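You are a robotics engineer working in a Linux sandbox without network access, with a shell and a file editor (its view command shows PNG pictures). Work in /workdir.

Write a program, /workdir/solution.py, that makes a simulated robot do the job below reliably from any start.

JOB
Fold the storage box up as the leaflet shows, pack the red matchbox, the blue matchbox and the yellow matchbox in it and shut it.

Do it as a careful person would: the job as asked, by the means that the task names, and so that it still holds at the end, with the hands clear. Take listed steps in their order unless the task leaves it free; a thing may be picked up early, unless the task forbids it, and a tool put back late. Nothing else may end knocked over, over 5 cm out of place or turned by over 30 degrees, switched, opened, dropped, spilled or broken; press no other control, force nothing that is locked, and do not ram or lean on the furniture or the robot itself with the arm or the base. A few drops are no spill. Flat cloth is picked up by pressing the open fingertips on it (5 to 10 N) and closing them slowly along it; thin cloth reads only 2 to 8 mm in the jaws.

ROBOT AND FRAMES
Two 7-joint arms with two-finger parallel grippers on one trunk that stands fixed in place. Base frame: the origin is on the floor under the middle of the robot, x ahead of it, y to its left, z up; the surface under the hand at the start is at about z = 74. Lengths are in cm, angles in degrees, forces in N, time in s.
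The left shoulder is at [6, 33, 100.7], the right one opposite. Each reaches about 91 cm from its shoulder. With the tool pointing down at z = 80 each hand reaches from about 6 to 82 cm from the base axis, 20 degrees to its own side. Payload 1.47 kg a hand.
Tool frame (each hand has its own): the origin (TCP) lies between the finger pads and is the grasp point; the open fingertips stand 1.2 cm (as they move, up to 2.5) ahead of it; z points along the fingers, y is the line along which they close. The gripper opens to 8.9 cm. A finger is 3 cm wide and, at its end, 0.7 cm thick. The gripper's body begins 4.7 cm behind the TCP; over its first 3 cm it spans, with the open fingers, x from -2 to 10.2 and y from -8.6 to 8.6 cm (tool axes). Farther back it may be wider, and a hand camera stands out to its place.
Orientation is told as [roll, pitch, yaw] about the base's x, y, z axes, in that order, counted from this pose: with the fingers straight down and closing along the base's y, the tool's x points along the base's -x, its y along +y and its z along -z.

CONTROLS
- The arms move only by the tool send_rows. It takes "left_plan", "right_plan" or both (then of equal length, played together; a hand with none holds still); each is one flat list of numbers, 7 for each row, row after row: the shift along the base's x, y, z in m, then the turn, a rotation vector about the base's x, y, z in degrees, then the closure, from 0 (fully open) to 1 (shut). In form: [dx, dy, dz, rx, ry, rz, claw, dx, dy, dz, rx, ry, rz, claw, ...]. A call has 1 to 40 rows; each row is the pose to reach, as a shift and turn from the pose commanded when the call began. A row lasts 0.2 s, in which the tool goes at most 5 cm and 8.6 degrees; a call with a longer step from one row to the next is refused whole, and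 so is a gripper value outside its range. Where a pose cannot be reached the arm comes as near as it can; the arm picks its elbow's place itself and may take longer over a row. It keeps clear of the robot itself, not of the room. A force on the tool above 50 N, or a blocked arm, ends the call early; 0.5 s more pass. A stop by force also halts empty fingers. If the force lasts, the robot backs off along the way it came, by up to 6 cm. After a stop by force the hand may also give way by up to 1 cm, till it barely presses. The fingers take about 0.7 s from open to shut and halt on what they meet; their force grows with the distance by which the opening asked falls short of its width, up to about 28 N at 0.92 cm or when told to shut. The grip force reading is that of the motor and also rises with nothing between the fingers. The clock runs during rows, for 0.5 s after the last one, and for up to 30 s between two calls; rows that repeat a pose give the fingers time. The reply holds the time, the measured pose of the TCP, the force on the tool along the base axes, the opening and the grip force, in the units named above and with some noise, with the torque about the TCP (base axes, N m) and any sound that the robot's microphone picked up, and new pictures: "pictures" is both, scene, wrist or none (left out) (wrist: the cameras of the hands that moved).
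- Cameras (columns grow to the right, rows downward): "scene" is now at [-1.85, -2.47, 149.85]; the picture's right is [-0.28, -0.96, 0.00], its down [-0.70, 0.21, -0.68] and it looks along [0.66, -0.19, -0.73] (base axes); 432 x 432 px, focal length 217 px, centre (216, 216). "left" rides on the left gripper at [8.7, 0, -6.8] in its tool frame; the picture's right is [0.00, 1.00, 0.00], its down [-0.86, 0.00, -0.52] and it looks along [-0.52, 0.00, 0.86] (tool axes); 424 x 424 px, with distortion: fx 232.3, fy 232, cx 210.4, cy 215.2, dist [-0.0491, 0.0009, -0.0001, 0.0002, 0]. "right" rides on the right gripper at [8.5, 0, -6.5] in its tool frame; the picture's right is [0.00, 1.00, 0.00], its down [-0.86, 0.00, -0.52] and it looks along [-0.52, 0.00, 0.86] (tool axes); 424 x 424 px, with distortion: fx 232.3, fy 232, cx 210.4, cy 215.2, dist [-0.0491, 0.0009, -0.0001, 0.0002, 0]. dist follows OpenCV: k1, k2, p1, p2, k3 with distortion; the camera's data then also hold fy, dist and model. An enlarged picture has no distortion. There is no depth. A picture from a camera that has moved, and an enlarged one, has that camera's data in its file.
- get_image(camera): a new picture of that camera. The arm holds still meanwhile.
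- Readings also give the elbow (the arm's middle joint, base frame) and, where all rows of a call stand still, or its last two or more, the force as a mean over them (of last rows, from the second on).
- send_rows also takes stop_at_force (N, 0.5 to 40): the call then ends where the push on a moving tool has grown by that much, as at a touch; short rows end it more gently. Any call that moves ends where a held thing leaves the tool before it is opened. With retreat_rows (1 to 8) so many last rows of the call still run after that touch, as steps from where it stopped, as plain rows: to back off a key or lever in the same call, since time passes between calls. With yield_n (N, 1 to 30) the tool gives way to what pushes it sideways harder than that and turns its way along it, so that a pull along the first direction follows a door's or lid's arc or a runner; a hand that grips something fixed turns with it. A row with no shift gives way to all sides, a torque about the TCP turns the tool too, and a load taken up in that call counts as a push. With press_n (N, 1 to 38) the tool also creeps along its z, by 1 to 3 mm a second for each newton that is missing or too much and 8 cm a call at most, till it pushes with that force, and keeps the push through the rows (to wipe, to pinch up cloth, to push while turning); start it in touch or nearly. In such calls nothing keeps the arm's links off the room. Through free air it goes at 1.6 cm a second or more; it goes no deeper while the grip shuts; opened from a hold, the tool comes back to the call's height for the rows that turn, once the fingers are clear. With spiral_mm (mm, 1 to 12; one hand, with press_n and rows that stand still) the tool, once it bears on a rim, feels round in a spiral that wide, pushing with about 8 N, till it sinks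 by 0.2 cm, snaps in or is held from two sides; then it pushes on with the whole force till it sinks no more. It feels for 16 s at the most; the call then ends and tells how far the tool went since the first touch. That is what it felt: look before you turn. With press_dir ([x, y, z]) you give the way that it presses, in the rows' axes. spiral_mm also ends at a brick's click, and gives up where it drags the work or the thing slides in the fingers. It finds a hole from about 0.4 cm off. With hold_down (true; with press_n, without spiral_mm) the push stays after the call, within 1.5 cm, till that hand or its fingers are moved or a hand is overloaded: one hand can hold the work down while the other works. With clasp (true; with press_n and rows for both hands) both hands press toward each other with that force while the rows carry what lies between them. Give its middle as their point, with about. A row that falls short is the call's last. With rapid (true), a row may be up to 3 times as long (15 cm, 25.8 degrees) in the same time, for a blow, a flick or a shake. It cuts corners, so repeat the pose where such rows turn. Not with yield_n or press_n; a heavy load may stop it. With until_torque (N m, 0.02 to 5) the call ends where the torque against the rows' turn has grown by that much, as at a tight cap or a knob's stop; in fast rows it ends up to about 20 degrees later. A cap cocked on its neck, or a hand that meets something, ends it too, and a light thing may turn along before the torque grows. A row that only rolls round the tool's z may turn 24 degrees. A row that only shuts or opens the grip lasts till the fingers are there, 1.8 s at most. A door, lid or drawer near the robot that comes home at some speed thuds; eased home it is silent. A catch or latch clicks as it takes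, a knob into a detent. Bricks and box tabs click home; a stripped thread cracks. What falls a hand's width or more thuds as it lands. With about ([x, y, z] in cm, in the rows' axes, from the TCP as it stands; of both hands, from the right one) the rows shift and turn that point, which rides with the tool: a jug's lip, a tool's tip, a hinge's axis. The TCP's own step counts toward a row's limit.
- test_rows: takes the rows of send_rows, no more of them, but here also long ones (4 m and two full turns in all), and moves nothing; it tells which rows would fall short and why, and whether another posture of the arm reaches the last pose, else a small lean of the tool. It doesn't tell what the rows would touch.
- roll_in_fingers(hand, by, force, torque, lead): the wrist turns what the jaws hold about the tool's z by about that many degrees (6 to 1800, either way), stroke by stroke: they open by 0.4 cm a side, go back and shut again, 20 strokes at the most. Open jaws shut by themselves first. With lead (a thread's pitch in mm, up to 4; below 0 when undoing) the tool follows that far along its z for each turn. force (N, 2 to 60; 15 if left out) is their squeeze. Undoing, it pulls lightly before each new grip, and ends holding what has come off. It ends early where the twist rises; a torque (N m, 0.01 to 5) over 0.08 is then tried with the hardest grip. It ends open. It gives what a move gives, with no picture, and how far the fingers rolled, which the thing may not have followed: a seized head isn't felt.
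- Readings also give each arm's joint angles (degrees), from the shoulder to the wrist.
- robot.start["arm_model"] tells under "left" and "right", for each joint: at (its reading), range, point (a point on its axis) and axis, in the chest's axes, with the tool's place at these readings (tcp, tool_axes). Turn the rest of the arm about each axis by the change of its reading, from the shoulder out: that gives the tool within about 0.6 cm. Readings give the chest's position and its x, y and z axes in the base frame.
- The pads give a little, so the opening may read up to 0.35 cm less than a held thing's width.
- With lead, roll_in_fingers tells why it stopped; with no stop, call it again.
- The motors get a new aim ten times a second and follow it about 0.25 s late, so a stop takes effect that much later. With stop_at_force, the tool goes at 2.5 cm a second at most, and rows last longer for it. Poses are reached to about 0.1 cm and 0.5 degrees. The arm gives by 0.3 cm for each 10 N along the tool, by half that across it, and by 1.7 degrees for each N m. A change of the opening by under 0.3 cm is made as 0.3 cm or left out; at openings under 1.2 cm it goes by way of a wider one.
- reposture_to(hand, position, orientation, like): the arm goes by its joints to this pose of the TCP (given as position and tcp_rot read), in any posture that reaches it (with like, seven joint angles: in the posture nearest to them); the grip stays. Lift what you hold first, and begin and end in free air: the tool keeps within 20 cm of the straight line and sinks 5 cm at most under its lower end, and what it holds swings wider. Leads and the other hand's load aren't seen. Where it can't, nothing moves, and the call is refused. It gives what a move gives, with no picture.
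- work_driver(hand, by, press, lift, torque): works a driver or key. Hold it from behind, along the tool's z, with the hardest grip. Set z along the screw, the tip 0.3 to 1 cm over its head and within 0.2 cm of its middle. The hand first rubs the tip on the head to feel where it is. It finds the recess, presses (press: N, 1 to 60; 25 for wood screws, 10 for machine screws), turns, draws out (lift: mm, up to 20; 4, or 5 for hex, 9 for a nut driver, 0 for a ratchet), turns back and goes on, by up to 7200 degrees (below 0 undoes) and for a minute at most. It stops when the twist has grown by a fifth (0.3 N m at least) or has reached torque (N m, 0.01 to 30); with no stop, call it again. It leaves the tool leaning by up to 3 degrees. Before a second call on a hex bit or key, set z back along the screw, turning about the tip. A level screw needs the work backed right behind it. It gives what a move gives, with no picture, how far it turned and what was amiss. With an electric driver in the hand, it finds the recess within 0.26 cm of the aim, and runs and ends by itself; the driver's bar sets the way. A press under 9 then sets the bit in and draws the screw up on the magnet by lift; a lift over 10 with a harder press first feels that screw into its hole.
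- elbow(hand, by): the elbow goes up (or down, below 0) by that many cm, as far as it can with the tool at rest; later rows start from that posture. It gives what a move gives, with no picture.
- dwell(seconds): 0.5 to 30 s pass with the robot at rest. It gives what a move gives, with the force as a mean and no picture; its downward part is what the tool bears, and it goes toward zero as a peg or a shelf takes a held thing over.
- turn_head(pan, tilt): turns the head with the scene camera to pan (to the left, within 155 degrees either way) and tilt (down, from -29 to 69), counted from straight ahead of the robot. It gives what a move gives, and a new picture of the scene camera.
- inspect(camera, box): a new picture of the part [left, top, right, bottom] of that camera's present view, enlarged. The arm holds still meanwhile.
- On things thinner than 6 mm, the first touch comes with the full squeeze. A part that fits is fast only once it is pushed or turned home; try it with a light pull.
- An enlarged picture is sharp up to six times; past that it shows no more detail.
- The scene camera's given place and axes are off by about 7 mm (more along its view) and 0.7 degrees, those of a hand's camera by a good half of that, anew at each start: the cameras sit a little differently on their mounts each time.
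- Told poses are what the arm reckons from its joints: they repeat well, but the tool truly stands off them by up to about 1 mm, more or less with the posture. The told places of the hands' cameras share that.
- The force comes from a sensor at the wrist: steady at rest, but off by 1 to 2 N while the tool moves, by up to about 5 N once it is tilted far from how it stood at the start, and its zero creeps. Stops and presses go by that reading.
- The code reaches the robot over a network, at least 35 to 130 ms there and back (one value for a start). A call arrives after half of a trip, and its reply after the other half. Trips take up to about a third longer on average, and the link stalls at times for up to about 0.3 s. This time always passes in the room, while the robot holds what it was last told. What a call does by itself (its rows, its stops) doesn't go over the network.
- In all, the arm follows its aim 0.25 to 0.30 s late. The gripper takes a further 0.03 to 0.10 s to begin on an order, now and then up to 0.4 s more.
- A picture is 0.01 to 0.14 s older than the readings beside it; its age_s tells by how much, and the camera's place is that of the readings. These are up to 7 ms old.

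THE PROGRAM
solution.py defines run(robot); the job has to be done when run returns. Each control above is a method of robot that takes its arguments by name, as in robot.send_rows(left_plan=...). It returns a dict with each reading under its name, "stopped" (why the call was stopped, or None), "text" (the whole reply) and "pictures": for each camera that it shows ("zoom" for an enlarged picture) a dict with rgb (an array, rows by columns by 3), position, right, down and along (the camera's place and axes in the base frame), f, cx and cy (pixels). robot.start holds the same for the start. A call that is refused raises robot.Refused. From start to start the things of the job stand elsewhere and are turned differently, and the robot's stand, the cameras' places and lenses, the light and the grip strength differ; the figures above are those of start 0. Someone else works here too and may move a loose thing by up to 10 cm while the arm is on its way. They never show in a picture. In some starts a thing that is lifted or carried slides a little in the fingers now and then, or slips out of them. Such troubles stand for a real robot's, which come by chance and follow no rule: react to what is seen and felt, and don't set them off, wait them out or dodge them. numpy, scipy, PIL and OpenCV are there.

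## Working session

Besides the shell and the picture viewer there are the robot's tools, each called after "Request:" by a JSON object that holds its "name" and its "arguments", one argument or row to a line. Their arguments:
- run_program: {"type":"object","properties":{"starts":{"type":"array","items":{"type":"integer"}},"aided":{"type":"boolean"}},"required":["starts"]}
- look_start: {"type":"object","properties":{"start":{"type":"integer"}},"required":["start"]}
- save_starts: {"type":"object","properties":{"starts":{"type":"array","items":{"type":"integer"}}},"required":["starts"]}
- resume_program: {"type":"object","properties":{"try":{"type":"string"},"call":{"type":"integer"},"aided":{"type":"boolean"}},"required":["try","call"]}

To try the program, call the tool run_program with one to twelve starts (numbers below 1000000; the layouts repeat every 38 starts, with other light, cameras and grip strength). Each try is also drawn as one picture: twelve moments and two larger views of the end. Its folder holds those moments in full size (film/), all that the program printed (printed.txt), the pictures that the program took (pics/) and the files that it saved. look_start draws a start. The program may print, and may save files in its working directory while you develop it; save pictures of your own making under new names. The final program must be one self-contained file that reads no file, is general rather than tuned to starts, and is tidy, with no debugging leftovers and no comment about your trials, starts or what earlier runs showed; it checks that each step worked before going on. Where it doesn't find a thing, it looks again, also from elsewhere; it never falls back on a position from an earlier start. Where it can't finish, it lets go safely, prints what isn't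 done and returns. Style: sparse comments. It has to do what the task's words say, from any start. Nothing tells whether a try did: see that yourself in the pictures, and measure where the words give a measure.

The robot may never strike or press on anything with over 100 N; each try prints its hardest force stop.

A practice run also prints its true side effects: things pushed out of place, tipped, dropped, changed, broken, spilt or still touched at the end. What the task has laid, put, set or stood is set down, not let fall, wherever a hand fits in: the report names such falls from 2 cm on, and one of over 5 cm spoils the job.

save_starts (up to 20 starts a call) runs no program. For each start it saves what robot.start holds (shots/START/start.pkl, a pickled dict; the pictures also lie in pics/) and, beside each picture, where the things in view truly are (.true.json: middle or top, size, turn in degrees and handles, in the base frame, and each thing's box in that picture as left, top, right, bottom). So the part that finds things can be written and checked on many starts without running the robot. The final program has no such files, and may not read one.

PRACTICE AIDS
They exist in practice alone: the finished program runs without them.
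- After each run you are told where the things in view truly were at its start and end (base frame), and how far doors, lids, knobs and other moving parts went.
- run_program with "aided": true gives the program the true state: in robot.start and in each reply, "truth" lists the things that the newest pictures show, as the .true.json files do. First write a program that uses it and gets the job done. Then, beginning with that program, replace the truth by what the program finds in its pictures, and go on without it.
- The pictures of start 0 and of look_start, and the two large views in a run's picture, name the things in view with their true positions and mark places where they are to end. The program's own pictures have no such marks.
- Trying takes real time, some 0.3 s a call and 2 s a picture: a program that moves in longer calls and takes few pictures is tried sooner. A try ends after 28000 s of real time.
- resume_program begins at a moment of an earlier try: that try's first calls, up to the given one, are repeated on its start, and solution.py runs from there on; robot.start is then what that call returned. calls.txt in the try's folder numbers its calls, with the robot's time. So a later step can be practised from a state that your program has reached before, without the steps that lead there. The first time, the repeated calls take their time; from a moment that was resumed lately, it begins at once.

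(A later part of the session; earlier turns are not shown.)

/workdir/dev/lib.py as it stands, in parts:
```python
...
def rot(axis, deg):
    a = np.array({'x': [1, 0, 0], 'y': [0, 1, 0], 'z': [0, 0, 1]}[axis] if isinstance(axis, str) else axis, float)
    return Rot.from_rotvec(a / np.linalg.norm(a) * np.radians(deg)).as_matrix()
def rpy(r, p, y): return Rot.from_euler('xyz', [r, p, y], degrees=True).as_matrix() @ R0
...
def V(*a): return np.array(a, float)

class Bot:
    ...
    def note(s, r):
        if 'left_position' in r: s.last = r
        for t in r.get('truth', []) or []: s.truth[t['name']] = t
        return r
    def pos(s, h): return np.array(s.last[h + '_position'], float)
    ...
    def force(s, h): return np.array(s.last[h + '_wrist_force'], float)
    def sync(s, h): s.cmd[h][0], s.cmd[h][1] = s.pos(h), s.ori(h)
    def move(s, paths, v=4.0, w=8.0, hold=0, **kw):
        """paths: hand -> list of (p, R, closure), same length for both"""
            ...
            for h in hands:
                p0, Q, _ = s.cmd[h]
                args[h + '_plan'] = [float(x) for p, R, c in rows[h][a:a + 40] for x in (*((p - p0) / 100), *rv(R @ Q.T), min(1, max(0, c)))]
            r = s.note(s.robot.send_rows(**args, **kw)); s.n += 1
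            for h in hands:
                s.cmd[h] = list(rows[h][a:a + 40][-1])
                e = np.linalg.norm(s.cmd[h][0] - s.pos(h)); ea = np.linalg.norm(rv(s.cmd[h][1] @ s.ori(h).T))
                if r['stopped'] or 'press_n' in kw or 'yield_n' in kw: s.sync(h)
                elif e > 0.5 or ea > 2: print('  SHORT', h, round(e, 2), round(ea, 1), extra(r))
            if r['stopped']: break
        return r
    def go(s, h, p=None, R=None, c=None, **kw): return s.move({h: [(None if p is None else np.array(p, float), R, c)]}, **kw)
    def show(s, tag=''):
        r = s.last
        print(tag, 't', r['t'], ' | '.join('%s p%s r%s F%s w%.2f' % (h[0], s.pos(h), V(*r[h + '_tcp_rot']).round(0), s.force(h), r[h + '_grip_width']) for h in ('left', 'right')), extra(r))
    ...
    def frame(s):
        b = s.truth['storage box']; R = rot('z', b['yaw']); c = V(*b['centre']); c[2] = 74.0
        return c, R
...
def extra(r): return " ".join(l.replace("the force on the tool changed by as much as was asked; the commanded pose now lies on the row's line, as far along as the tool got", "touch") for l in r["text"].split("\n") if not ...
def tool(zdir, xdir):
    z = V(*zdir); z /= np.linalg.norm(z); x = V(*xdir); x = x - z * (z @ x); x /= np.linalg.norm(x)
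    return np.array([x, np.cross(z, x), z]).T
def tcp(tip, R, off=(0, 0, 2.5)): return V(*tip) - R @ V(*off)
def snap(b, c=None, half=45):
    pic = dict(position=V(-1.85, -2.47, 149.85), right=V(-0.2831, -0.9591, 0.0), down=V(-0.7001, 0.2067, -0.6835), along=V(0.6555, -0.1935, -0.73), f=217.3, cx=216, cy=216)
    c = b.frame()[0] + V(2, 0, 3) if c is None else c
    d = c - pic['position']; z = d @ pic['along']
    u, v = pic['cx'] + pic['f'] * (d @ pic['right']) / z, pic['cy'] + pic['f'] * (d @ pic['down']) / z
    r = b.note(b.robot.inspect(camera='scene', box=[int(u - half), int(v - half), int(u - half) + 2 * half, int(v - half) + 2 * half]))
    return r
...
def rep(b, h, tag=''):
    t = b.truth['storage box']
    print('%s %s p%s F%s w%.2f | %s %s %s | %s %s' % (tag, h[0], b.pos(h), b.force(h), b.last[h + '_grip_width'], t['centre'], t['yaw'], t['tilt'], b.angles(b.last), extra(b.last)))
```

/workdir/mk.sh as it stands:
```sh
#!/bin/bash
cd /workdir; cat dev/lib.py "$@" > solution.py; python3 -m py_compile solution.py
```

Request:
{"name": "resume_program", "arguments": {
  "try": "005_start0",
  "call": 19,
  "aided": true
}}

```text
start 0: the program ran to its end; ended at 61 s after 18 calls; force stops 0; side effects: keepsake is still touched; picture: runs/007_start0/film.png
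truly, at the start (base frame, cm): storage box middle [48.3, -33.9, 74.1], turned -85.0 degrees; red matchbox middle [58.5, -11.3, 74.8], turned -7.0 degrees; storage box inside top [48.7, -33.9, 74.2], turned -85.0 degrees; blue matchbox middle [66.4, -51.8, 74.8], turned -1.0 degrees; yellow matchbox middle [74.0, -3.6, 74.8], turned -108.0 degrees; short paste brush middle [59.4, 1.5, 83.6], turned -90.0 degrees; yellow little drawer middle [51.0, 10.5, 79.2], turned 0.0 degrees; glue pot middle [58.5, 1.5, 77.3], turned -90.0 degrees; red little drawer middle [64.5, 10.0, 79.2], turned -86.0 degrees; storage box right wall top middle [49.5, -48.1, 74.1], turned to 0.0 degrees (shut 90.0, open 0.0); storage box right front ear middle [41.4, -45.2, 74.1], turned to -0.0 degrees (shut 90.0, open 0.0); storage box right inner wall middle [49.8, -51.0, 74.1], turned to 0.0 degrees (shut 90.0, open 0.0); storage box right outer wall middle [49.3, -45.2, 74.1], turned to -0.0 degrees (shut 90.0, open 0.0); storage box right back ear middle [57.1, -43.9, 74.1], turned to 0.0 degrees (shut 90.0, open 0.0); storage box front wall middle [40.3, -34.6, 74.1], turned to 0.0 degrees (shut 90.0, open 0.0); storage box left inner wall middle [46.9, -16.9, 74.1], turned to 0.0 degrees (shut 90.0, open 0.0)
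truly, at the end (base frame, cm): storage box middle [47.4, -29.5, 74.1], turned -89.0 degrees; storage box inside top [47.8, -29.5, 74.2], turned -89.0 degrees; blue matchbox middle [66.4, -51.8, 74.8], turned -1.0 degrees; yellow matchbox middle [74.0, -3.6, 74.8], turned -108.0 degrees; storage box left outer wall middle [47.1, -18.2, 74.1], turned to 0.0 degrees (shut 90.0, open 0.0); storage box front wall middle [39.4, -29.7, 74.1], turned to 0.2 degrees (shut 90.0, open 0.0); storage box back wall middle [55.4, -29.3, 74.1], turned to 0.0 degrees (shut 90.0, open 0.0); storage box left front ear middle [39.3, -19.0, 74.1], turned to 0.2 degrees (shut 90.0, open 0.0); storage box left wall top middle [47.1, -15.3, 74.1], turned to 0.1 degrees (shut 90.0, open 0.0); storage box left back ear middle [55.0, -18.7, 74.1], turned to 0.2 degrees (shut 90.0, open 0.0); storage box right inner wall middle [47.7, -46.6, 74.1], turned to -0.0 degrees (shut 90.0, open 0.0); storage box right wall top middle [47.7, -43.7, 74.1], turned to 0.0 degrees (shut 90.0, open 0.0); storage box left inner wall middle [47.0, -12.4, 74.1], turned to 0.1 degrees (shut 90.0, open 0.0); storage box right outer wall middle [47.6, -40.8, 74.1], turned to 0.0 degrees (shut 90.0, open 0.0); storage box right front ear middle [39.7, -40.3, 74.1], turned to 0.0 degrees (shut 90.0, open 0.0); storage box lid middle [63.3, -29.2, 74.1], turned to -0.0 degrees (shut 90.0, open 0.0)
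truly, parts that move: storage box right wall top turns from 90 (shut) to 0 (open) degrees: 0 at the start, 0 to 0 on the way, 0 at the end; storage box right front ear turns from 90 (shut) to 0 (open) degrees: -0 at the start, -0 to -0 on the way, 0 at the end; storage box right inner wall turns from 90 (shut) to 0 (open) degrees: 0 at the start, 0 to 0 on the way, -0 at the end; storage box right outer wall turns from 90 (shut) to 0 (open) degrees: -0 at the start, -0 to -0 on the way, 0 at the end; storage box right back ear turns from 90 (shut) to 0 (open) degrees: 0 at the start, 0 to 0.2 on the way, 0.2 at the end; storage box front wall turns from 90 (shut) to 0 (open) degrees: 0 at the start, 0 to 0.2 on the way, 0.2 at the end; storage box left inner wall turns from 90 (shut) to 0 (open) degrees: 0 at the start, 0 to 0.1 on the way, 0.1 at the end; storage box left outer wall turns from 90 (shut) to 0 (open) degrees: 0 at the start, 0 to 0 on the way, 0 at the end
low r p[ 47.73 -50.19  76.48] F[0.3 0.2 0.1] w0.00 | [47.3, -29.5, 74.1] -89.0 0 |  
x20.50 r p[ 47.71 -49.85  76.48] F[ 0.4 -0.1  0.1] w0.00 | [47.3, -29.5, 74.1] -89.0 0 |  
x20.35 r p[ 47.74 -49.77  76.52] F[ 0.6 -0.5  0.9] w0.00 | [47.3, -29.5, 74.1] -89.0 0 |  
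x20.20 r p[ 47.71 -49.66  76.59] F[ 0.7 -1.6  3. ] w0.00 | [47.3, -29.5, 74.1] -89.0 0 |  
x20.05 r p[ 47.67 -49.47  76.62] F[ 1.2 -1.7  2.7] w0.00 | [47.3, -29.5, 74.1] -89.0 0 |  
x19.90 r p[ 47.7  -49.41  76.61] F[-0.3 -2.1  4.8] w0.00 | [47.3, -29.5, 74.1] -89.0 0 |  
a1 r p[ 47.67 -49.24  76.63] F[0.7 0.2 0.1] w0.00 | [47.3, -29.5, 74.1] -89.0 0 |  
a2 r p[ 47.66 -49.24  76.9 ] F[0.2 0.1 0.1] w0.00 | [47.3, -29.5, 74.1] -89.0 0 |  
a4 r p[ 47.69 -49.14  77.29] F[ 0.6  0.  -0.1] w0.00 | [47.3, -29.5, 74.1] -89.0 0 |  
a7 r p[ 47.65 -49.08  77.88] F[ 0.5  0.3 -0.2] w0.00 | [47.3, -29.5, 74.1] -89.0 0 |  
a10 r p[ 47.67 -48.95  78.36] F[0.5 0.2 0. ] w0.00 | [47.3, -29.5, 74.1] -89.0 0 |  
a15 r p[ 47.62 -48.6   79.35] F[0.3 0.1 0. ] w0.00 | [47.4, -29.5, 74.1] -89.0 0 |  
a20 r p[ 47.69 -48.18  80.34] F[0.6 0.3 0. ] w0.00 | [47.4, -29.5, 74.1] -89.0 0 |  
a30 r p[ 47.71 -47.21  82.08] F[ 0.6  0.1 -0.1] w0.00 | [47.4, -29.5, 74.1] -89.0 0 |  
a40 r p[ 47.58 -45.9   83.7 ] F[0.5 0.2 0.1] w0.00 | [47.4, -29.5, 74.1] -89.0 0 |  
off r p[ 47.69 -51.91  83.6 ] F[0.3 0.1 0.2] w0.00 | [47.4, -29.5, 74.1] -89.0 0 |  
later r p[ 47.69 -51.9   83.6 ] F[0.3 0.2 0.1] w0.00 | [47.4, -29.5, 74.1] -89.0 0 |
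```

```bash
cd /workdir; cat > dev/e4.py <<'EOF'
def run(robot):
    b = Bot(robot); c, B = b.frame()
    b.go('right', b.pos('right') + V(0, 0, 3), c=0, hold=3)
    for tilt in (3, 8, 15):
        t = np.radians(tilt)
        R = B @ tool((-np.sin(t), 0, -np.cos(t)), (0, -1, 0))
        off = (0, -4.44, 1.22)
        b.go('right', tcp(c + B @ V(20.5, 0, 1), R, off), R)
        b.go('right', tcp(c + B @ V(20.5, 0, -0.5), R, off), R, v=0.1, stop_at_force=1.5)
        z = (b.pos('right') + R @ V(*off))[2] - 74; print('tilt', tilt, 'z', z); rep(b, 'right', 'touch')
        for x in (20.0, 19.85, 19.75, 19.65, 19.55, 19.45):
            b.go('right', tcp(c + B @ V(x, 0, z), R, off), v=0.1, hold=1); rep(b, 'right', 'x%.2f' % x)
            if abs(b.force('right')[1]) > 2.0: break
        p = b.cmd['right'][0]; L = 11.2
        for a in (1, 2, 4, 8, 14):
            t = np.radians(a)
            b.go('right', p + B @ V(L * np.cos(t) - L - 0.01 * a, 0, L * np.sin(t)), v=0.3); rep(b, 'right', 'a%d' % a)
        snap(b)
        b.go('right', b.pos('right') + B @ V(2, 0, 0), v=1, hold=3); rep(b, 'right', 'off')
        if b.truth['storage box right outer wall']['now'] > 2: break
EOF
./mk.sh dev/e4.py
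```

```text
(no output)
```

Request:
{"name": "resume_program", "arguments": {
  "try": "005_start0",
  "call": 19,
  "aided": true
}}

```text
start 0: the program ran to its end; ended at 88 s after 46 calls; force stops 0; side effects: keepsake is still touched; picture: runs/008_start0/film.png
truly, at the start (base frame, cm): storage box middle [48.3, -33.9, 74.1], turned -85.0 degrees; red matchbox middle [58.5, -11.3, 74.8], turned -7.0 degrees; storage box inside top [48.7, -33.9, 74.2], turned -85.0 degrees; blue matchbox middle [66.4, -51.8, 74.8], turned -1.0 degrees; yellow matchbox middle [74.0, -3.6, 74.8], turned -108.0 degrees; short paste brush middle [59.4, 1.5, 83.6], turned -90.0 degrees; yellow little drawer middle [51.0, 10.5, 79.2], turned 0.0 degrees; glue pot middle [58.5, 1.5, 77.3], turned -90.0 degrees; red little drawer middle [64.5, 10.0, 79.2], turned -86.0 degrees; storage box right wall top middle [49.5, -48.1, 74.1], turned to 0.0 degrees (shut 90.0, open 0.0); storage box right front ear middle [41.4, -45.2, 74.1], turned to -0.0 degrees (shut 90.0, open 0.0); storage box right inner wall middle [49.8, -51.0, 74.1], turned to 0.0 degrees (shut 90.0, open 0.0); storage box right outer wall middle [49.3, -45.2, 74.1], turned to -0.0 degrees (shut 90.0, open 0.0); storage box right back ear middle [57.1, -43.9, 74.1], turned to 0.0 degrees (shut 90.0, open 0.0); storage box front wall middle [40.3, -34.6, 74.1], turned to 0.0 degrees (shut 90.0, open 0.0); storage box left inner wall middle [46.9, -16.9, 74.1], turned to 0.0 degrees (shut 90.0, open 0.0)
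truly, at the end (base frame, cm): storage box middle [47.4, -29.5, 74.1], turned -89.0 degrees; red matchbox middle [58.5, -11.3, 74.8], turned -7.0 degrees; storage box inside top [47.8, -29.5, 74.2], turned -89.0 degrees; blue matchbox middle [66.4, -51.8, 74.8], turned -1.0 degrees; yellow matchbox middle [74.0, -3.6, 74.8], turned -108.0 degrees; storage box right inner wall middle [47.7, -46.6, 74.1], turned to -0.0 degrees (shut 90.0, open 0.0); storage box right wall top middle [47.7, -43.7, 74.1], turned to -0.0 degrees (shut 90.0, open 0.0); storage box right outer wall middle [47.6, -40.8, 74.1], turned to 0.0 degrees (shut 90.0, open 0.0); storage box left outer wall middle [47.1, -18.2, 74.1], turned to 0.0 degrees (shut 90.0, open 0.0); storage box front wall middle [39.4, -29.7, 74.1], turned to 0.2 degrees (shut 90.0, open 0.0); storage box back wall middle [55.4, -29.3, 74.1], turned to 0.0 degrees (shut 90.0, open 0.0); storage box left front ear middle [39.3, -19.0, 74.1], turned to 0.2 degrees (shut 90.0, open 0.0); storage box left wall top middle [47.1, -15.3, 74.1], turned to 0.1 degrees (shut 90.0, open 0.0); storage box left back ear middle [55.0, -18.7, 74.1], turned to 0.2 degrees (shut 90.0, open 0.0); storage box right front ear middle [39.7, -40.3, 74.1], turned to 0.0 degrees (shut 90.0, open 0.0); storage box right back ear middle [55.5, -40.0, 74.1], turned to 0.2 degrees (shut 90.0, open 0.0)
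truly, parts that move: storage box right wall top turns from 90 (shut) to 0 (open) degrees: 0 at the start, 0 to 0 on the way, -0 at the end; storage box right front ear turns from 90 (shut) to 0 (open) degrees: -0 at the start, -0 to -0 on the way, 0 at the end; storage box right inner wall turns from 90 (shut) to 0 (open) degrees: 0 at the start, 0 to 0 on the way, -0 at the end; storage box right outer wall turns from 90 (shut) to 0 (open) degrees: -0 at the start, -0 to -0 on the way, 0 at the end; storage box right back ear turns from 90 (shut) to 0 (open) degrees: 0 at the start, 0 to 0.2 on the way, 0.2 at the end; storage box front wall turns from 90 (shut) to 0 (open) degrees: 0 at the start, 0 to 0.2 on the way, 0.2 at the end; storage box left inner wall turns from 90 (shut) to 0 (open) degrees: 0 at the start, 0 to 0.1 on the way, 0.1 at the end; storage box left outer wall turns from 90 (shut) to 0 (open) degrees: 0 at the start, 0 to 0 on the way, 0 at the end
ff r p[ 47.67 -46.02  78.19] F[ 0.3 -0.1  0.2] w8.88 | [47.4, -29.5, 74.1] -89.0 0 |  
tilt 8 z 0.11394438787259276
touch r p[ 47.59 -45.65  75.94] F[0.4 0.1 0.4] w8.88 | [47.4, -29.5, 74.1] -89.0 0 |  stopped in row 11 (right hand): touch
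x20.00 r p[ 47.61 -45.17  75.92] F[0.6 0.2 0.8] w8.88 | [47.4, -29.5, 74.1] -89.0 0 |  
x19.85 r p[ 47.63 -45.05  75.98] F[0.3 0.1 0.1] w8.88 | [47.4, -29.5, 74.1] -89.0 0 |  
x19.75 r p[ 47.66 -44.96  76.  ] F[0.6 0.  0.2] w8.88 | [47.4, -29.5, 74.1] -89.0 0 |  
x19.65 r p[ 47.65 -44.81  76.04] F[ 0.7 -0.2  2.3] w8.88 | [47.4, -29.5, 74.1] -89.0 0 |  
x19.55 r p[ 47.66 -44.82  76.04] F[ 0.5 -0.1  2.7] w8.88 | [47.4, -29.5, 74.1] -89.0 0 |  
x19.45 r p[ 47.66 -44.8   76.04] F[ 0.1 -1.6  2.8] w8.88 | [47.4, -29.5, 74.1] -89.0 0 |  
a1 r p[ 47.6  -44.64  76.13] F[0.3 0.1 0.2] w8.88 | [47.4, -29.5, 74.1] -89.0 0 |  
a2 r p[ 47.62 -44.6   76.37] F[ 0.2  0.1 -0.1] w8.88 | [47.4, -29.5, 74.1] -89.0 0 |  
a4 r p[ 47.6  -44.58  76.72] F[ 0.4 -0.1  0. ] w8.88 | [47.4, -29.5, 74.1] -89.0 0 |  
a8 r p[ 47.55 -44.47  77.51] F[0.5 0.7 0.2] w8.88 | [47.4, -29.5, 74.1] -89.0 0 |  
a14 r p[ 47.59 -44.16  78.69] F[ 0.5  0.4 -0.1] w8.88 | [47.4, -29.5, 74.1] -89.0 0 |  
off r p[ 47.69 -46.17  78.74] F[0.6 0.3 0.1] w8.88 | [47.4, -29.5, 74.1] -89.0 0 |  
tilt 15 z 0.1324139316721329
touch r p[ 47.63 -45.9   76.46] F[ 0.4 -0.1  0.2] w8.88 | [47.4, -29.5, 74.1] -89.0 0 |  stopped in row 11 (right hand): touch
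x20.00 r p[ 47.63 -45.48  76.49] F[ 0.5 -0.3  1. ] w8.88 | [47.4, -29.5, 74.1] -89.0 0 |  
x19.85 r p[ 47.63 -45.34  76.48] F[0.4 0.1 0.2] w8.88 | [47.4, -29.5, 74.1] -89.0 0 |  
x19.75 r p[ 47.65 -45.24  76.53] F[0.3 0.1 0.2] w8.88 | [47.4, -29.5, 74.1] -89.0 0 |  
x19.65 r p[ 47.67 -45.18  76.45] F[ 0.7 -0.9  1.1] w8.88 | [47.4, -29.5, 74.1] -89.0 0 |  
x19.55 r p[ 47.62 -45.08  76.54] F[ 1.3 -0.3  2.4] w8.88 | [47.4, -29.5, 74.1] -89.0 0 |  
x19.45 r p[ 47.63 -45.07  76.53] F[ 0.5 -1.4  2.8] w8.88 | [47.4, -29.5, 74.1] -89.0 0 |  
a1 r p[ 47.57 -44.87  76.66] F[ 0.5  0.  -0.4] w8.88 | [47.4, -29.5, 74.1] -89.0 0 |  
a2 r p[ 47.59 -44.89  76.89] F[0.5 0.1 0. ] w8.88 | [47.4, -29.5, 74.1] -89.0 0 |  
a4 r p[ 47.6  -44.78  77.28] F[ 0.2  0.3 -0.4] w8.88 | [47.4, -29.5, 74.1] -89.0 0 |  
a8 r p[ 47.6  -44.69  78.05] F[0.2 0.3 0.1] w8.88 | [47.4, -29.5, 74.1] -89.0 0 |  
a14 r p[ 47.64 -44.44  79.13] F[0.5 0.2 0. ] w8.88 | [47.4, -29.5, 74.1] -89.0 0 |  
off r p[ 47.67 -46.47  79.12] F[0.4 0.1 0.2] w8.88 | [47.4, -29.5, 74.1] -89.0 0 |
```

```bash
cd /workdir; head -14 runs/008_start0/printed.txt
```

```text
tilt 3 z 0.009300321880743923
touch r p[ 47.59 -45.53  75.46] F[0.5 0.3 0.8] w8.88 | [47.3, -29.5, 74.1] -89.0 0 |  stopped in row 12 (right hand): touch
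x20.00 r p[ 47.6  -44.99  75.48] F[0.5 0.  0.1] w8.88 | [47.3, -29.5, 74.1] -89.0 0 |  
x19.85 r p[ 47.64 -44.9   75.5 ] F[0.4 0.3 0. ] w8.88 | [47.3, -29.5, 74.1] -89.0 0 |  
x19.75 r p[ 47.64 -44.82  75.47] F[0.5 0.3 0.4] w8.88 | [47.3, -29.5, 74.1] -89.0 0 |  
x19.65 r p[ 47.65 -44.77  75.49] F[-0.2 -1.3  2.6] w8.88 | [47.3, -29.5, 74.1] -89.0 0 |  
x19.55 r p[ 47.64 -44.7   75.56] F[ 1.1 -1.9  2.9] w8.88 | [47.3, -29.5, 74.1] -89.0 0 |  
x19.45 r p[ 47.64 -44.56  75.6 ] F[ 0.9 -1.7  2.9] w8.88 | [47.3, -29.5, 74.1] -89.0 0 |  
a1 r p[ 47.57 -44.42  75.66] F[1.1 0.1 1.1] w8.88 | [47.3, -29.5, 74.1] -89.0 0 |  
a2 r p[ 47.67 -44.39  75.89] F[0.3 0.4 0.1] w8.88 | [47.4, -29.5, 74.1] -89.0 0 |  
a4 r p[ 47.62 -44.44  76.23] F[0.6 0.2 0. ] w8.88 | [47.4, -29.5, 74.1] -89.0 0 |  
a8 r p[ 47.56 -44.26  77.02] F[ 0.5  0.2 -0.1] w8.88 | [47.4, -29.5, 74.1] -89.0 0 |  
a14 r p[ 47.58 -44.03  78.14] F[0.5 0.4 0.1] w8.88 | [47.4, -29.5, 74.1] -89.0 0 |  
off r p[ 47.67 -46.02  78.19] F[ 0.3 -0.1  0.2] w8.88 | [47.4, -29.5, 74.1] -89.0 0 |  
```

```bash
cd /workdir; cat > dev/e5.py <<'EOF'
def run(robot):
    b = Bot(robot)
    sgn = 1
    for name, R, cl, off, F, v in (
        ('open F3 v1', rpy(0, 0, 0), 0, 1.22, 3, 0.2), ('open F10 v1', rpy(0, 0, 0), 0, 1.22, 10, 0.2), ('open F10 v5', rpy(0, 0, 0), 0, 1.22, 10, 1), ('open F20 v2', rpy(0, 0, 0), 0, 1.22, 20, 0.4),
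        ('open p30 F6', rpy(0, -30, 0), 0, 1.22, 6, 0.4), ('open p60 F6', rpy(0, -55, 0), 0, 1.22, 6, 0.4),
        ('shut F6', rpy(0, 0, 0), 1, 2.46, 6, 0.4), ('shut r30 F6', rpy(30, 0, 0), 1, 2.46, 6, 0.4), ('shut p30 F6', rpy(0, -30, 0), 1, 2.46, 6, 0.4)):
        c, B = b.frame()
        b.go('right', tcp(c + V(0, 0, 2), R, (0, 0, off)), R, cl, hold=2)
        b.go('right', b.pos('right') - V(0, 0, 3), v=0.3, stop_at_force=1.5)
        b.go('right', press_n=F, press_dir=[0, 0, -1], hold=4)
        p = b.pos('right'); c = b.frame()[0]
        b.go('right', p + V(0, 4 * sgn, 0), v=v, press_n=F, press_dir=[0, 0, -1]); sgn = -sgn
        print(name, 'hand', b.pos('right') - p, 'box', b.frame()[0] - c, 'F', b.force('right'), 'z', p[2])
        b.go('right', b.pos('right') + V(0, 0, 3))
EOF
./mk.sh dev/e5.py
```

```text
(no output)
```

Request:
{"name": "run_program", "arguments": {
  "starts": [0],
  "aided": true
}}

```text
start 0: the program ran to its end; ended at 82 s after 45 calls; force stops 2, the hardest at 50 N; side effects: none; picture: runs/009_start0/film.png
truly, at the start (base frame, cm): storage box middle [48.3, -33.9, 74.1], turned -85.0 degrees; red matchbox middle [58.5, -11.3, 74.8], turned -7.0 degrees; storage box inside top [48.7, -33.9, 74.2], turned -85.0 degrees; blue matchbox middle [66.4, -51.8, 74.8], turned -1.0 degrees; yellow matchbox middle [74.0, -3.6, 74.8], turned -108.0 degrees; short paste brush middle [59.4, 1.5, 83.6], turned -90.0 degrees; yellow little drawer middle [51.0, 10.5, 79.2], turned 0.0 degrees; glue pot middle [58.5, 1.5, 77.3], turned -90.0 degrees; red little drawer middle [64.5, 10.0, 79.2], turned -86.0 degrees; storage box right wall top middle [49.5, -48.1, 74.1], turned to 0.0 degrees (shut 90.0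, open 0.0); storage box right front ear middle [41.4, -45.2, 74.1], turned to -0.0 degrees (shut 90.0, open 0.0); storage box right inner wall middle [49.8, -51.0, 74.1], turned to 0.0 degrees (shut 90.0, open 0.0); storage box right outer wall middle [49.3, -45.2, 74.1], turned to -0.0 degrees (shut 90.0, open 0.0); storage box right back ear middle [57.1, -43.9, 74.1], turned to 0.0 degrees (shut 90.0, open 0.0); storage box front wall middle [40.3, -34.6, 74.1], turned to 0.0 degrees (shut 90.0, open 0.0); storage box left inner wall middle [46.9, -16.9, 74.1], turned to 0.0 degrees (shut 90.0, open 0.0)
truly, at the end (base frame, cm): storage box middle [49.5, -30.5, 74.1], turned -88.0 degrees; red matchbox middle [58.5, -11.3, 74.8], turned -7.0 degrees; storage box inside top [49.9, -30.5, 74.2], turned -88.0 degrees; blue matchbox middle [66.4, -51.8, 74.8], turned -1.0 degrees; yellow matchbox middle [74.0, -3.6, 74.8], turned -108.0 degrees; storage box front wall middle [41.5, -30.8, 74.1], turned to 0.7 degrees (shut 90.0, open 0.0); storage box left outer wall middle [49.1, -19.2, 74.1], turned to 0.0 degrees (shut 90.0, open 0.0); storage box back wall middle [57.6, -30.2, 74.1], turned to -0.0 degrees (shut 90.0, open 0.0); storage box left front ear middle [41.2, -20.2, 74.2], turned to 1.1 degrees (shut 90.0, open 0.0); storage box left wall top middle [49.0, -16.3, 74.1], turned to 0.0 degrees (shut 90.0, open 0.0); storage box left back ear middle [57.0, -19.6, 74.1], turned to 1.0 degrees (shut 90.0, open 0.0); storage box right outer wall middle [49.9, -41.8, 74.1], turned to 0.0 degrees (shut 90.0, open 0.0); storage box left inner wall middle [48.9, -13.4, 74.1], turned to -0.0 degrees (shut 90.0, open 0.0); storage box right back ear middle [57.8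, -40.9, 74.1], turned to 0.5 degrees (shut 90.0, open 0.0); storage box right wall top middle [50.0, -44.7, 74.1], turned to -0.0 degrees (shut 90.0, open 0.0); storage box lid middle [65.5, -29.9, 74.1], turned to -0.0 degrees (shut 90.0, open 0.0)
truly, parts that move: storage box right wall top turns from 90 (shut) to 0 (open) degrees: 0 at the start, -0.1 to 0 on the way, -0 at the end; storage box right front ear turns from 90 (shut) to 0 (open) degrees: -0 at the start, -0 to 0.4 on the way, 0.4 at the end; storage box right inner wall turns from 90 (shut) to 0 (open) degrees: 0 at the start, 0 to 0 on the way, 0 at the end; storage box right outer wall turns from 90 (shut) to 0 (open) degrees: -0 at the start, -0 to 0.3 on the way, 0 at the end; storage box right back ear turns from 90 (shut) to 0 (open) degrees: 0 at the start, 0 to 0.5 on the way, 0.5 at the end; storage box front wall turns from 90 (shut) to 0 (open) degrees: 0 at the start, 0 to 0.7 on the way, 0.7 at the end; storage box left inner wall turns from 90 (shut) to 0 (open) degrees: 0 at the start, 0 to 0 on the way, -0 at the end; storage box back wall turns from 90 (shut) to 0 (open) degrees: -0 at the start, -0 to -0 on the way, -0 at the end
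open F3 v1 hand [-0.05  4.07  0.03] box [0.1 1.3 0. ] F [-0.4 -0.7  3.3] z 75.41
open F10 v1 hand [ 0.09 -3.84 -0.1 ] box [ 0.2 -1.9  0. ] F [-1.3  4.8 10.4] z 75.42
open F10 v5 hand [ 0.    3.67 -0.08] box [0.1 1.7 0. ] F [-0.3 -3.   7.4] z 75.39
open F20 v2 hand [ 0.36 -2.59  0.01] box [ 0.4 -1.2  0. ] F [-1.1  0.   3.6] z 75.38
open p30 F6 hand [-0.04  3.82 -0.04] box [-0.1  1.8  0. ] F [-0.6 -1.7  6.2] z 75.99
open p60 F6 hand [-0.17 -4.03 -0.05] box [0. 0. 0.] F [-1.1  3.6  7.1] z 76.88
shut F6 hand [-0.03  3.96  0.  ] box [0.2 1.8 0. ] F [-1.  -2.   6.8] z 76.64
shut r30 F6 hand [ 0.09 -3.91  0.  ] box [ 0.2 -2.   0. ] F [-0.1  2.8  5. ] z 76.48
shut p30 F6 hand [-0.02  3.88 -0.02] box [0.1 1.7 0. ] F [ 0.2 -2.6  5.5] z 77.04
```

```bash
cd /workdir; cat >> dev/lib.py <<'EOF'
def drag(b, h, goal, yaw=-90, F=4):
    for k in range(8):
        c, B = b.frame(); d = V(goal[0] - c[0], goal[1] - c[1], 0); da = yaw - b.truth['storage box']['yaw']
        if np.linalg.norm(d) < 0.35 and abs(da) < 1.5: break
        d = d * min(1, 6 / np.linalg.norm(d))
        R = rpy(0, 0, 0); p = c + B @ V(0, 3, 0) - d * 0.5
        b.go(h, p + V(0, 0, 2.2), R, 0)
        b.go(h, p + V(0, 0, 0), v=0.3, stop_at_force=1.5)
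        b.go(h, press_n=F, hold=2)
        b.go(h, b.pos(h) + 2.1 * d, rot('z', 1.3 * da) @ R, v=0.8, w=2, press_n=F)
        b.go(h, b.pos(h) + V(0, 0, 1.5)); rep(b, h, 'drag')
EOF
cat > dev/e6.py <<'EOF'
def run(robot):
    b = Bot(robot)
    drag(b, 'right', (43.3, -26))
    b.go('right', V(40, -45, 95), c=1)
    c, B = b.frame()
    RL = tool((-0.15, -0.6, -1), (1, 0, 0))
    b.go('left', R=rpy(0, 0, 120)); b.go('left', R=rpy(0, 0, 180))
    b.go('left', tcp(c + V(2, 3, 25), RL), RL, 1)
    b.go('left', tcp(c + V(2, 3, 1.5), RL), RL, 1)
    b.go('left', tcp(c + V(2, 3, -1), RL), RL, 1, v=0.2, stop_at_force=3)
    b.go('left', press_n=10, hold_down=True, press_dir=[0, 0, -1], hold=3); b.show('hold')
    R = B @ tool((0, 1, -1), (0, -1, -1))
    b.go('right', tcp(c + B @ V(4.5, -13, 3), R), R); b.show()
    b.go('right', tcp(c + B @ V(4.5, -13, -3), R), R); b.show()
    b.go('right', tcp(c + B @ V(4.5, -9.3, -3), R), R); b.show()
    snap(b)
    robot.get_image(camera='right')
    snap(b)
EOF
./mk.sh dev/e6.py
```

```text
(no output)
```

Request:
{"name": "run_program", "arguments": {
  "starts": [0],
  "aided": true
}}

```text
start 0: the program ran to its end; ended at 43 s after 28 calls; force stops 0; side effects: keepsake is still touched; picture: runs/010_start0/film.png
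truly, at the start (base frame, cm): storage box middle [48.3, -33.9, 74.1], turned -85.0 degrees; red matchbox middle [58.5, -11.3, 74.8], turned -7.0 degrees; storage box inside top [48.7, -33.9, 74.2], turned -85.0 degrees; blue matchbox middle [66.4, -51.8, 74.8], turned -1.0 degrees; yellow matchbox middle [74.0, -3.6, 74.8], turned -108.0 degrees; short paste brush middle [59.4, 1.5, 83.6], turned -90.0 degrees; yellow little drawer middle [51.0, 10.5, 79.2], turned 0.0 degrees; glue pot middle [58.5, 1.5, 77.3], turned -90.0 degrees; red little drawer middle [64.5, 10.0, 79.2], turned -86.0 degrees; storage box right wall top middle [49.5, -48.1, 74.1], turned to 0.0 degrees (shut 90.0, open 0.0); storage box right front ear middle [41.4, -45.2, 74.1], turned to -0.0 degrees (shut 90.0, open 0.0); storage box right inner wall middle [49.8, -51.0, 74.1], turned to 0.0 degrees (shut 90.0, open 0.0); storage box right outer wall middle [49.3, -45.2, 74.1], turned to -0.0 degrees (shut 90.0, open 0.0); storage box right back ear middle [57.1, -43.9, 74.1], turned to 0.0 degrees (shut 90.0, open 0.0); storage box front wall middle [40.3, -34.6, 74.1], turned to 0.0 degrees (shut 90.0, open 0.0); storage box left inner wall middle [46.9, -16.9, 74.1], turned to 0.0 degrees (shut 90.0, open 0.0)
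truly, at the end (base frame, cm): storage box middle [43.5, -26.3, 74.1], turned -89.0 degrees; red matchbox middle [58.5, -11.3, 74.8], turned -7.0 degrees; storage box inside top [43.9, -26.3, 74.2], turned -89.0 degrees; blue matchbox middle [66.4, -51.8, 74.8], turned -1.0 degrees; yellow matchbox middle [74.0, -3.6, 74.8], turned -108.0 degrees; storage box right front ear middle [35.7, -37.0, 74.1], turned to 0.0 degrees (shut 90.0, open 0.0); storage box back wall middle [51.5, -26.2, 74.1], turned to 0.0 degrees (shut 90.0, open 0.0); storage box left outer wall middle [43.3, -15.0, 74.1], turned to 0.1 degrees (shut 90.0, open 0.0); storage box left back ear middle [51.2, -15.5, 74.1], turned to 0.3 degrees (shut 90.0, open 0.0); storage box right outer wall middle [43.6, -37.6, 74.1], turned to 0.0 degrees (shut 90.0, open 0.0); storage box right wall top middle [43.6, -40.5, 74.1], turned to -0.0 degrees (shut 90.0, open 0.0); storage box right inner wall middle [43.7, -43.4, 74.1], turned to -0.0 degrees (shut 90.0, open 0.0); storage box left wall top middle [43.3, -12.0, 74.1], turned to 0.0 degrees (shut 90.0, open 0.0); storage box front wall middle [35.4, -26.4, 74.1], turned to 0.1 degrees (shut 90.0, open 0.0); storage box left front ear middle [35.4, -15.7, 74.1], turned to 0.3 degrees (shut 90.0, open 0.0); storage box left inner wall middle [43.2, -9.2, 74.1], turned to 0.0 degrees (shut 90.0, open 0.0)
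truly, parts that move: storage box right wall top turns from 90 (shut) to 0 (open) degrees: 0 at the start, 0 to 0 on the way, -0 at the end; storage box right front ear turns from 90 (shut) to 0 (open) degrees: -0 at the start, -0 to -0 on the way, 0 at the end; storage box right inner wall turns from 90 (shut) to 0 (open) degrees: 0 at the start, 0 to 0 on the way, -0 at the end; storage box right outer wall turns from 90 (shut) to 0 (open) degrees: -0 at the start, -0 to 0.1 on the way, 0 at the end; storage box right back ear turns from 90 (shut) to 0 (open) degrees: 0 at the start, 0 to 0 on the way, 0 at the end; storage box front wall turns from 90 (shut) to 0 (open) degrees: 0 at the start, 0 to 0.1 on the way, 0.1 at the end; storage box left inner wall turns from 90 (shut) to 0 (open) degrees: 0 at the start, 0 to 0 on the way, 0 at the end; storage box back wall turns from 90 (shut) to 0 (open) degrees: -0 at the start, -0 to -0 on the way, 0 at the end
drag r p[ 46.06 -25.52  76.78] F[0.4 0.2 0.1] w8.88 | [45.4, -29.6, 74.1] -88.0 0 |  
drag r p[ 45.04 -23.74  76.78] F[0.2 0.1 0.2] w8.88 | [43.6, -27.0, 74.1] -89.0 0 |  
drag r p[ 46.04 -25.33  76.71] F[0.4 0.1 0.1] w8.88 | [43.4, -26.2, 74.1] -89.0 0 |  
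hold t 38.8 l p[ 45.79 -21.95  76.43] r[ 31.  -6. 176.] F[-1.4  2.1  9.4] w0.00 | r p[ 39.94 -44.9   94.91] r[ 0.  0. -1.] F[0.5 0.3 0.1] w0.00 
  SHORT right 12.31 23.4 right hand out of reach, approached as far as the arm can: row 4 (row 4: the arm would meet the robot's body; short by 2.0 cm and 4.0 degrees)
 t 40.2 l p[ 45.8  -21.95  76.43] r[ 32.  -6. 176.] F[-1.7  1.7  9.8] w0.00 | r p[ 34.41 -38.13  86.99] r[  1. -22.  -1.] F[ 0.4 -0.1  0.1] w0.00 right hand out of reach, approached as far as the arm can: row 4 (row 4: the arm would meet the robot's body; short by 2.0 cm and 4.0 degrees)
  SHORT right 12.27 23.5 
 t 41.8 l p[ 45.81 -21.96  76.42] r[ 32.  -6. 176.] F[-2.   1.7  9.9] w0.00 | r p[ 34.43 -38.05  80.99] r[  1. -22.  -1.] F[ 0.4  0.3 -0.2] w0.00 
  SHORT right 12.32 23.1 
 t 42.7 l p[ 45.81 -21.96  76.43] r[ 32.  -6. 176.] F[-2.   1.2  9.5] w0.00 | r p[ 38.19 -38.03  80.98] r[  1. -22.  -1.] F[0.1 0.2 0. ] w0.00
```

```bash
cd /workdir; tail -14 runs/010_start0/calls.txt | head -4; python3 - <<'EOF'
s=open('dev/lib.py').read()
s=s.replace("print('  SHORT', h, round(e, 2), round(ea, 1), extra(r))","print('  SHORT', h, round(e, 2), round(ea, 1), extra(r)); ('out of reach' in r['text']) and s.sync(h)")
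open('dev/lib.py','w').write(s)
EOF
cat > dev/e7.py <<'EOF'
def run(robot):
    b = Bot(robot); snap(b, V(45,-26,77))
    c, B = b.frame()
    RR = tool((-0.35, 0.5, -1), (1, -0.5, 0))
    b.go('right', R=rpy(0, 0, 90)); b.go('right', R=rpy(0, 0, 150))
    b.go('right', tcp(c + V(3, -4, 10), RR), RR, 1)
    b.go('right', tcp(c + V(3, -4, 1.5), RR), RR, 1)
    b.go('right', tcp(c + V(3, -4, -1), RR), RR, 1, v=0.2, stop_at_force=3)
    b.go('right', press_n=10, hold_down=True, press_dir=[0, 0, -1], hold=3); b.show('hold')
    b.go('left', R=rpy(0, 0, 120), c=1); b.go('left', V(35, 0, 95), rpy(0, 0, 180))
    R = B @ tool((0.25, 1, -0.9), (0, 1, 1))
    b.go('left', tcp(c + B @ V(-4.5, -13, 3), R), R); b.show()
    b.go('left', tcp(c + B @ V(-4.5, -13, -3), R), R); b.show()
    b.go('left', tcp(c + B @ V(-4.5, -9.0, -3), R), R); b.show()
    snap(b)
    for z in (-2, -1.5, -1, -0.5, 0, 0.5):
        b.go('left', tcp(c + B @ V(-4.5, -9.0, z), R), R, v=0.3, hold=2); rep(b, 'left', 'z%.1f' % z)
    b.go('left', tcp(c + B @ V(-4.5, -9.0, -2), R), R, v=0.5, hold=2); rep(b, 'left', 'back')
    for a in (30, 50, 70, 90, 110, 130):
        P = []
        for t in np.radians(np.arange(a - 30, a + 1, 10)):
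            P.append((tcp(c + B @ V(-4.5, -5.35 - 3.6 * np.cos(t) - 0.7 * np.sin(t), 3.6 * np.sin(t) - 0.7 * np.cos(t)), R), R, 1))
        b.move({'left': P}, v=0.4, hold=3); rep(b, 'left', 'a%d' % a)
        b.move({'left': P[::-1]}, v=0.6, hold=3); rep(b, 'left', '  back')
    snap(b)
    b.note(robot.dwell(seconds=20)); rep(b, 'left', 'later')
EOF
./mk.sh dev/e7.py
```

```text
15 23.2 s send_rows
16 25.2 s send_rows
17 29.0 s send_rows
18 31.3 s send_rows
```

Request:
{"name": "resume_program", "arguments": {
  "try": "010_start0",
  "call": 16,
  "aided": true
}}

```text
start 0: the program ran to its end; ended at 113 s after 34 calls; force stops 0; side effects: keepsake is still touched; keepsake front is still touched; picture: runs/011_start0/film.png
truly, at the start (base frame, cm): storage box middle [48.3, -33.9, 74.1], turned -85.0 degrees; red matchbox middle [58.5, -11.3, 74.8], turned -7.0 degrees; storage box inside top [48.7, -33.9, 74.2], turned -85.0 degrees; blue matchbox middle [66.4, -51.8, 74.8], turned -1.0 degrees; yellow matchbox middle [74.0, -3.6, 74.8], turned -108.0 degrees; short paste brush middle [59.4, 1.5, 83.6], turned -90.0 degrees; yellow little drawer middle [51.0, 10.5, 79.2], turned 0.0 degrees; glue pot middle [58.5, 1.5, 77.3], turned -90.0 degrees; red little drawer middle [64.5, 10.0, 79.2], turned -86.0 degrees; storage box right wall top middle [49.5, -48.1, 74.1], turned to 0.0 degrees (shut 90.0, open 0.0); storage box right front ear middle [41.4, -45.2, 74.1], turned to -0.0 degrees (shut 90.0, open 0.0); storage box right inner wall middle [49.8, -51.0, 74.1], turned to 0.0 degrees (shut 90.0, open 0.0); storage box right outer wall middle [49.3, -45.2, 74.1], turned to -0.0 degrees (shut 90.0, open 0.0); storage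 box right back ear middle [57.1, -43.9, 74.1], turned to 0.0 degrees (shut 90.0, open 0.0); storage box front wall middle [40.3, -34.6, 74.1], turned to 0.0 degrees (shut 90.0, open 0.0); storage box left inner wall middle [46.9, -16.9, 74.1], turned to 0.0 degrees (shut 90.0, open 0.0)
truly, at the end (base frame, cm): storage box middle [44.0, -25.8, 76.4], turned -93.0 degrees; red matchbox middle [58.5, -11.3, 74.8], turned -7.0 degrees; storage box inside top [44.4, -25.8, 76.3], turned -93.0 degrees; blue matchbox middle [66.4, -51.8, 74.8], turned -1.0 degrees; yellow matchbox middle [74.0, -3.6, 74.8], turned -108.0 degrees; storage box front wall middle [37.1, -25.4, 80.4], turned to 12.8 degrees (shut 90.0, open 0.0); storage box left front ear middle [37.9, -14.8, 80.3], turned to 0.3 degrees (shut 90.0, open 0.0); storage box right outer wall middle [43.4, -37.1, 76.4], turned to 0.5 degrees (shut 90.0, open 0.0); storage box back wall middle [51.6, -26.2, 74.1], turned to 25.7 degrees (shut 90.0, open 0.0); storage box right back ear middle [50.8, -36.9, 74.1], turned to 0.7 degrees (shut 90.0, open 0.0); storage box right wall top middle [43.3, -40.0, 76.4], turned to -0.0 degrees (shut 90.0, open 0.0); storage box left outer wall middle [44.7, -14.5, 76.4], turned to 0.3 degrees (shut 90.0, open 0.0); storage box right front ear middle [36.6, -36.1, 80.3], turned to -0.0 degrees (shut 90.0, open 0.0); storage box right inner wall middle [43.1, -42.9, 76.5], turned to -0.0 degrees (shut 90.0, open 0.0); storage box right lid wing middle [59.1, -36.4, 74.1], turned to 0.3 degrees (shut 90.0, open 0.0); storage box lid middle [59.5, -26.7, 74.1], turned to -0.0 degrees (shut 90.0, open 0.0)
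truly, parts that move: storage box right wall top turns from 90 (shut) to 0 (open) degrees: 0 at the start, 0 to 0 on the way, -0 at the end; storage box right front ear turns from 90 (shut) to 0 (open) degrees: -0 at the start, -0 to -0 on the way, -0 at the end; storage box right inner wall turns from 90 (shut) to 0 (open) degrees: 0 at the start, 0 to 0 on the way, -0 at the end; storage box right outer wall turns from 90 (shut) to 0 (open) degrees: -0 at the start, -0 to 0.5 on the way, 0.5 at the end; storage box right back ear turns from 90 (shut) to 0 (open) degrees: 0 at the start, 0 to 0.7 on the way, 0.7 at the end; storage box front wall turns from 90 (shut) to 0 (open) degrees: 0 at the start, 0 to 15.4 on the way, 12.8 at the end; storage box left inner wall turns from 90 (shut) to 0 (open) degrees: 0 at the start, 0 to 0 on the way, 0 at the end; storage box back wall turns from 90 (shut) to 0 (open) degrees: -0 at the start, -0 to 27.4 on the way, 25.7 at the end
-2.6  0.4  9.9] w0.00 
 t 44.8 l p[ 28.47 -21.44  78.64] r[  11.   48. -178.] F[-0.6 -1.9  0.4] w0.00 | r p[ 47.22 -31.31  76.94] r[-18. -26. 162.] F[-2.2  0.5  9.8] w0.00 
 t 45.8 l p[ 28.5  -21.49  72.71] r[  11.   48. -178.] F[-0.3 -2.2  0.9] w0.00 | r p[ 47.23 -31.31  76.94] r[-18. -26. 162.] F[-2.2  0.4  9.8] w0.00 
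 t 46.7 l p[ 32.4  -21.37  72.64] r[  11.   48. -178.] F[-1.5 -1.9  0.2] w0.00 | r p[ 47.31 -31.28  76.94] r[-18. -26. 162.] F[-1.4  0.2 10.7] w0.00 
z-2.0 l p[ 32.5  -21.35  73.65] F[-0.6 -1.9  0.6] w0.00 | [43.6, -26.1, 74.3] -90.0 2 | BW=2 FW=6 
z-1.5 l p[ 32.39 -21.4   74.09] F[-2.1 -1.3 -0.4] w0.00 | [43.7, -26.1, 74.4] -91.0 3 | BW=3 FW=7 
z-1.0 l p[ 32.48 -21.43  74.68] F[-0.8 -2.1 -0.4] w0.00 | [43.7, -26.1, 74.6] -91.0 5 | BW=5 FW=8 
z-0.5 l p[ 32.42 -21.41  75.07] F[-0.6 -2.2 -0.5] w0.00 | [43.7, -26.1, 74.7] -91.0 6 | BW=6 FW=8 
z0.0 l p[ 32.46 -21.42  75.63] F[-0.7 -2.  -0.6] w0.00 | [43.7, -26.1, 74.8] -91.0 8 | BW=8 FW=8 
z0.5 l p[ 32.43 -21.4   76.12] F[-1.  -1.8 -0.7] w0.00 | [43.7, -26.1, 74.9] -91.0 9 | BW=9 FW=8 
back l p[ 32.45 -21.36  73.71] F[-1.2 -1.7 -0.3] w0.00 | [43.8, -26.1, 74.2] -91.0 2 | BW=2 FW=6 
a30 l p[ 32.64 -21.36  76.88] F[-1.8 -1.  -0.5] w0.00 | [43.9, -26.1, 75.1] -91.0 11 | BW=11 FW=10 
  back l p[ 32.47 -21.4   74.93] F[-1.9 -1.7 -0.4] w0.00 | [43.8, -26.0, 74.6] -91.0 5 | BW=5 FW=8 
a50 l p[ 33.24 -21.4   77.95] F[-2.7 -2.  -0.2] w0.00 | [44.0, -26.0, 75.5] -92.0 15 | BW=15 FW=12 
  back l p[ 32.49 -21.48  76.23] F[-1.8 -1.6  0.6] w0.00 | [43.9, -26.1, 74.9] -92.0 9 | BW=8 FW=9 
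a70 l p[ 34.19 -21.39  78.83] F[-2.1 -1.5 -0.4] w0.00 | [44.2, -26.0, 75.8] -92.0 19 | BW=19 FW=13 
  back l p[ 32.9  -21.41  77.43] F[-1.4 -1.6 -0.6] w0.00 | [44.0, -26.0, 75.3] -92.0 13 | BW=13 FW=8 
a90 l p[ 35.4  -21.36  79.24] F[-2.1 -2.4  0.5] w0.00 | [44.4, -26.0, 76.2] -92.0 23 | BW=24 FW=12 
  back l p[ 33.66 -21.37  78.38] F[-1.1 -2.   0.6] w0.00 | [44.2, -26.0, 75.7] -92.0 18 | BW=18 FW=9 
a110 l p[ 36.68 -21.34  79.24] F[-1.7 -2.9  0.6] w0.00 | [44.4, -26.0, 76.4] -92.0 25 | BW=25 FW=15 
  back l p[ 34.78 -21.4   79.1 ] F[-0.9 -2.6 -0.4] w0.00 | [43.9, -26.0, 76.2] -91.0 24 | BW=24 FW=9 RBE=1 
a130 l p[ 37.84 -21.29  78.79] F[-4.2 -1.5 -0.8] w0.00 | [44.4, -25.8, 76.5] -94.0 27 | BW=27 FW=14 RBE=1 
  back l p[ 36.05 -21.4   79.3 ] F[-0.6 -2.2 -1.2] w0.00 | [44.0, -25.8, 76.4] -93.0 26 | BW=26 FW=13 RBE=1 
later l p[ 36.04 -21.38  79.27] F[-0.9 -2.1 -1.2] w0.00 | [44.0, -25.8, 76.4] -93.0 26 | BW=26 FW=13 RBE=1
```

```bash
cd /workdir; sed -i 's/V(3, -4, /V(-2, -5.5, /g; s/RR = tool((-0.35, 0.5, -1), (1, -0.5, 0))/RR = tool((-0.5, 0.4, -1), (1, -0.5, 0))/' dev/e7.py; ./mk.sh dev/e7.py
```

```text
(no output)
```

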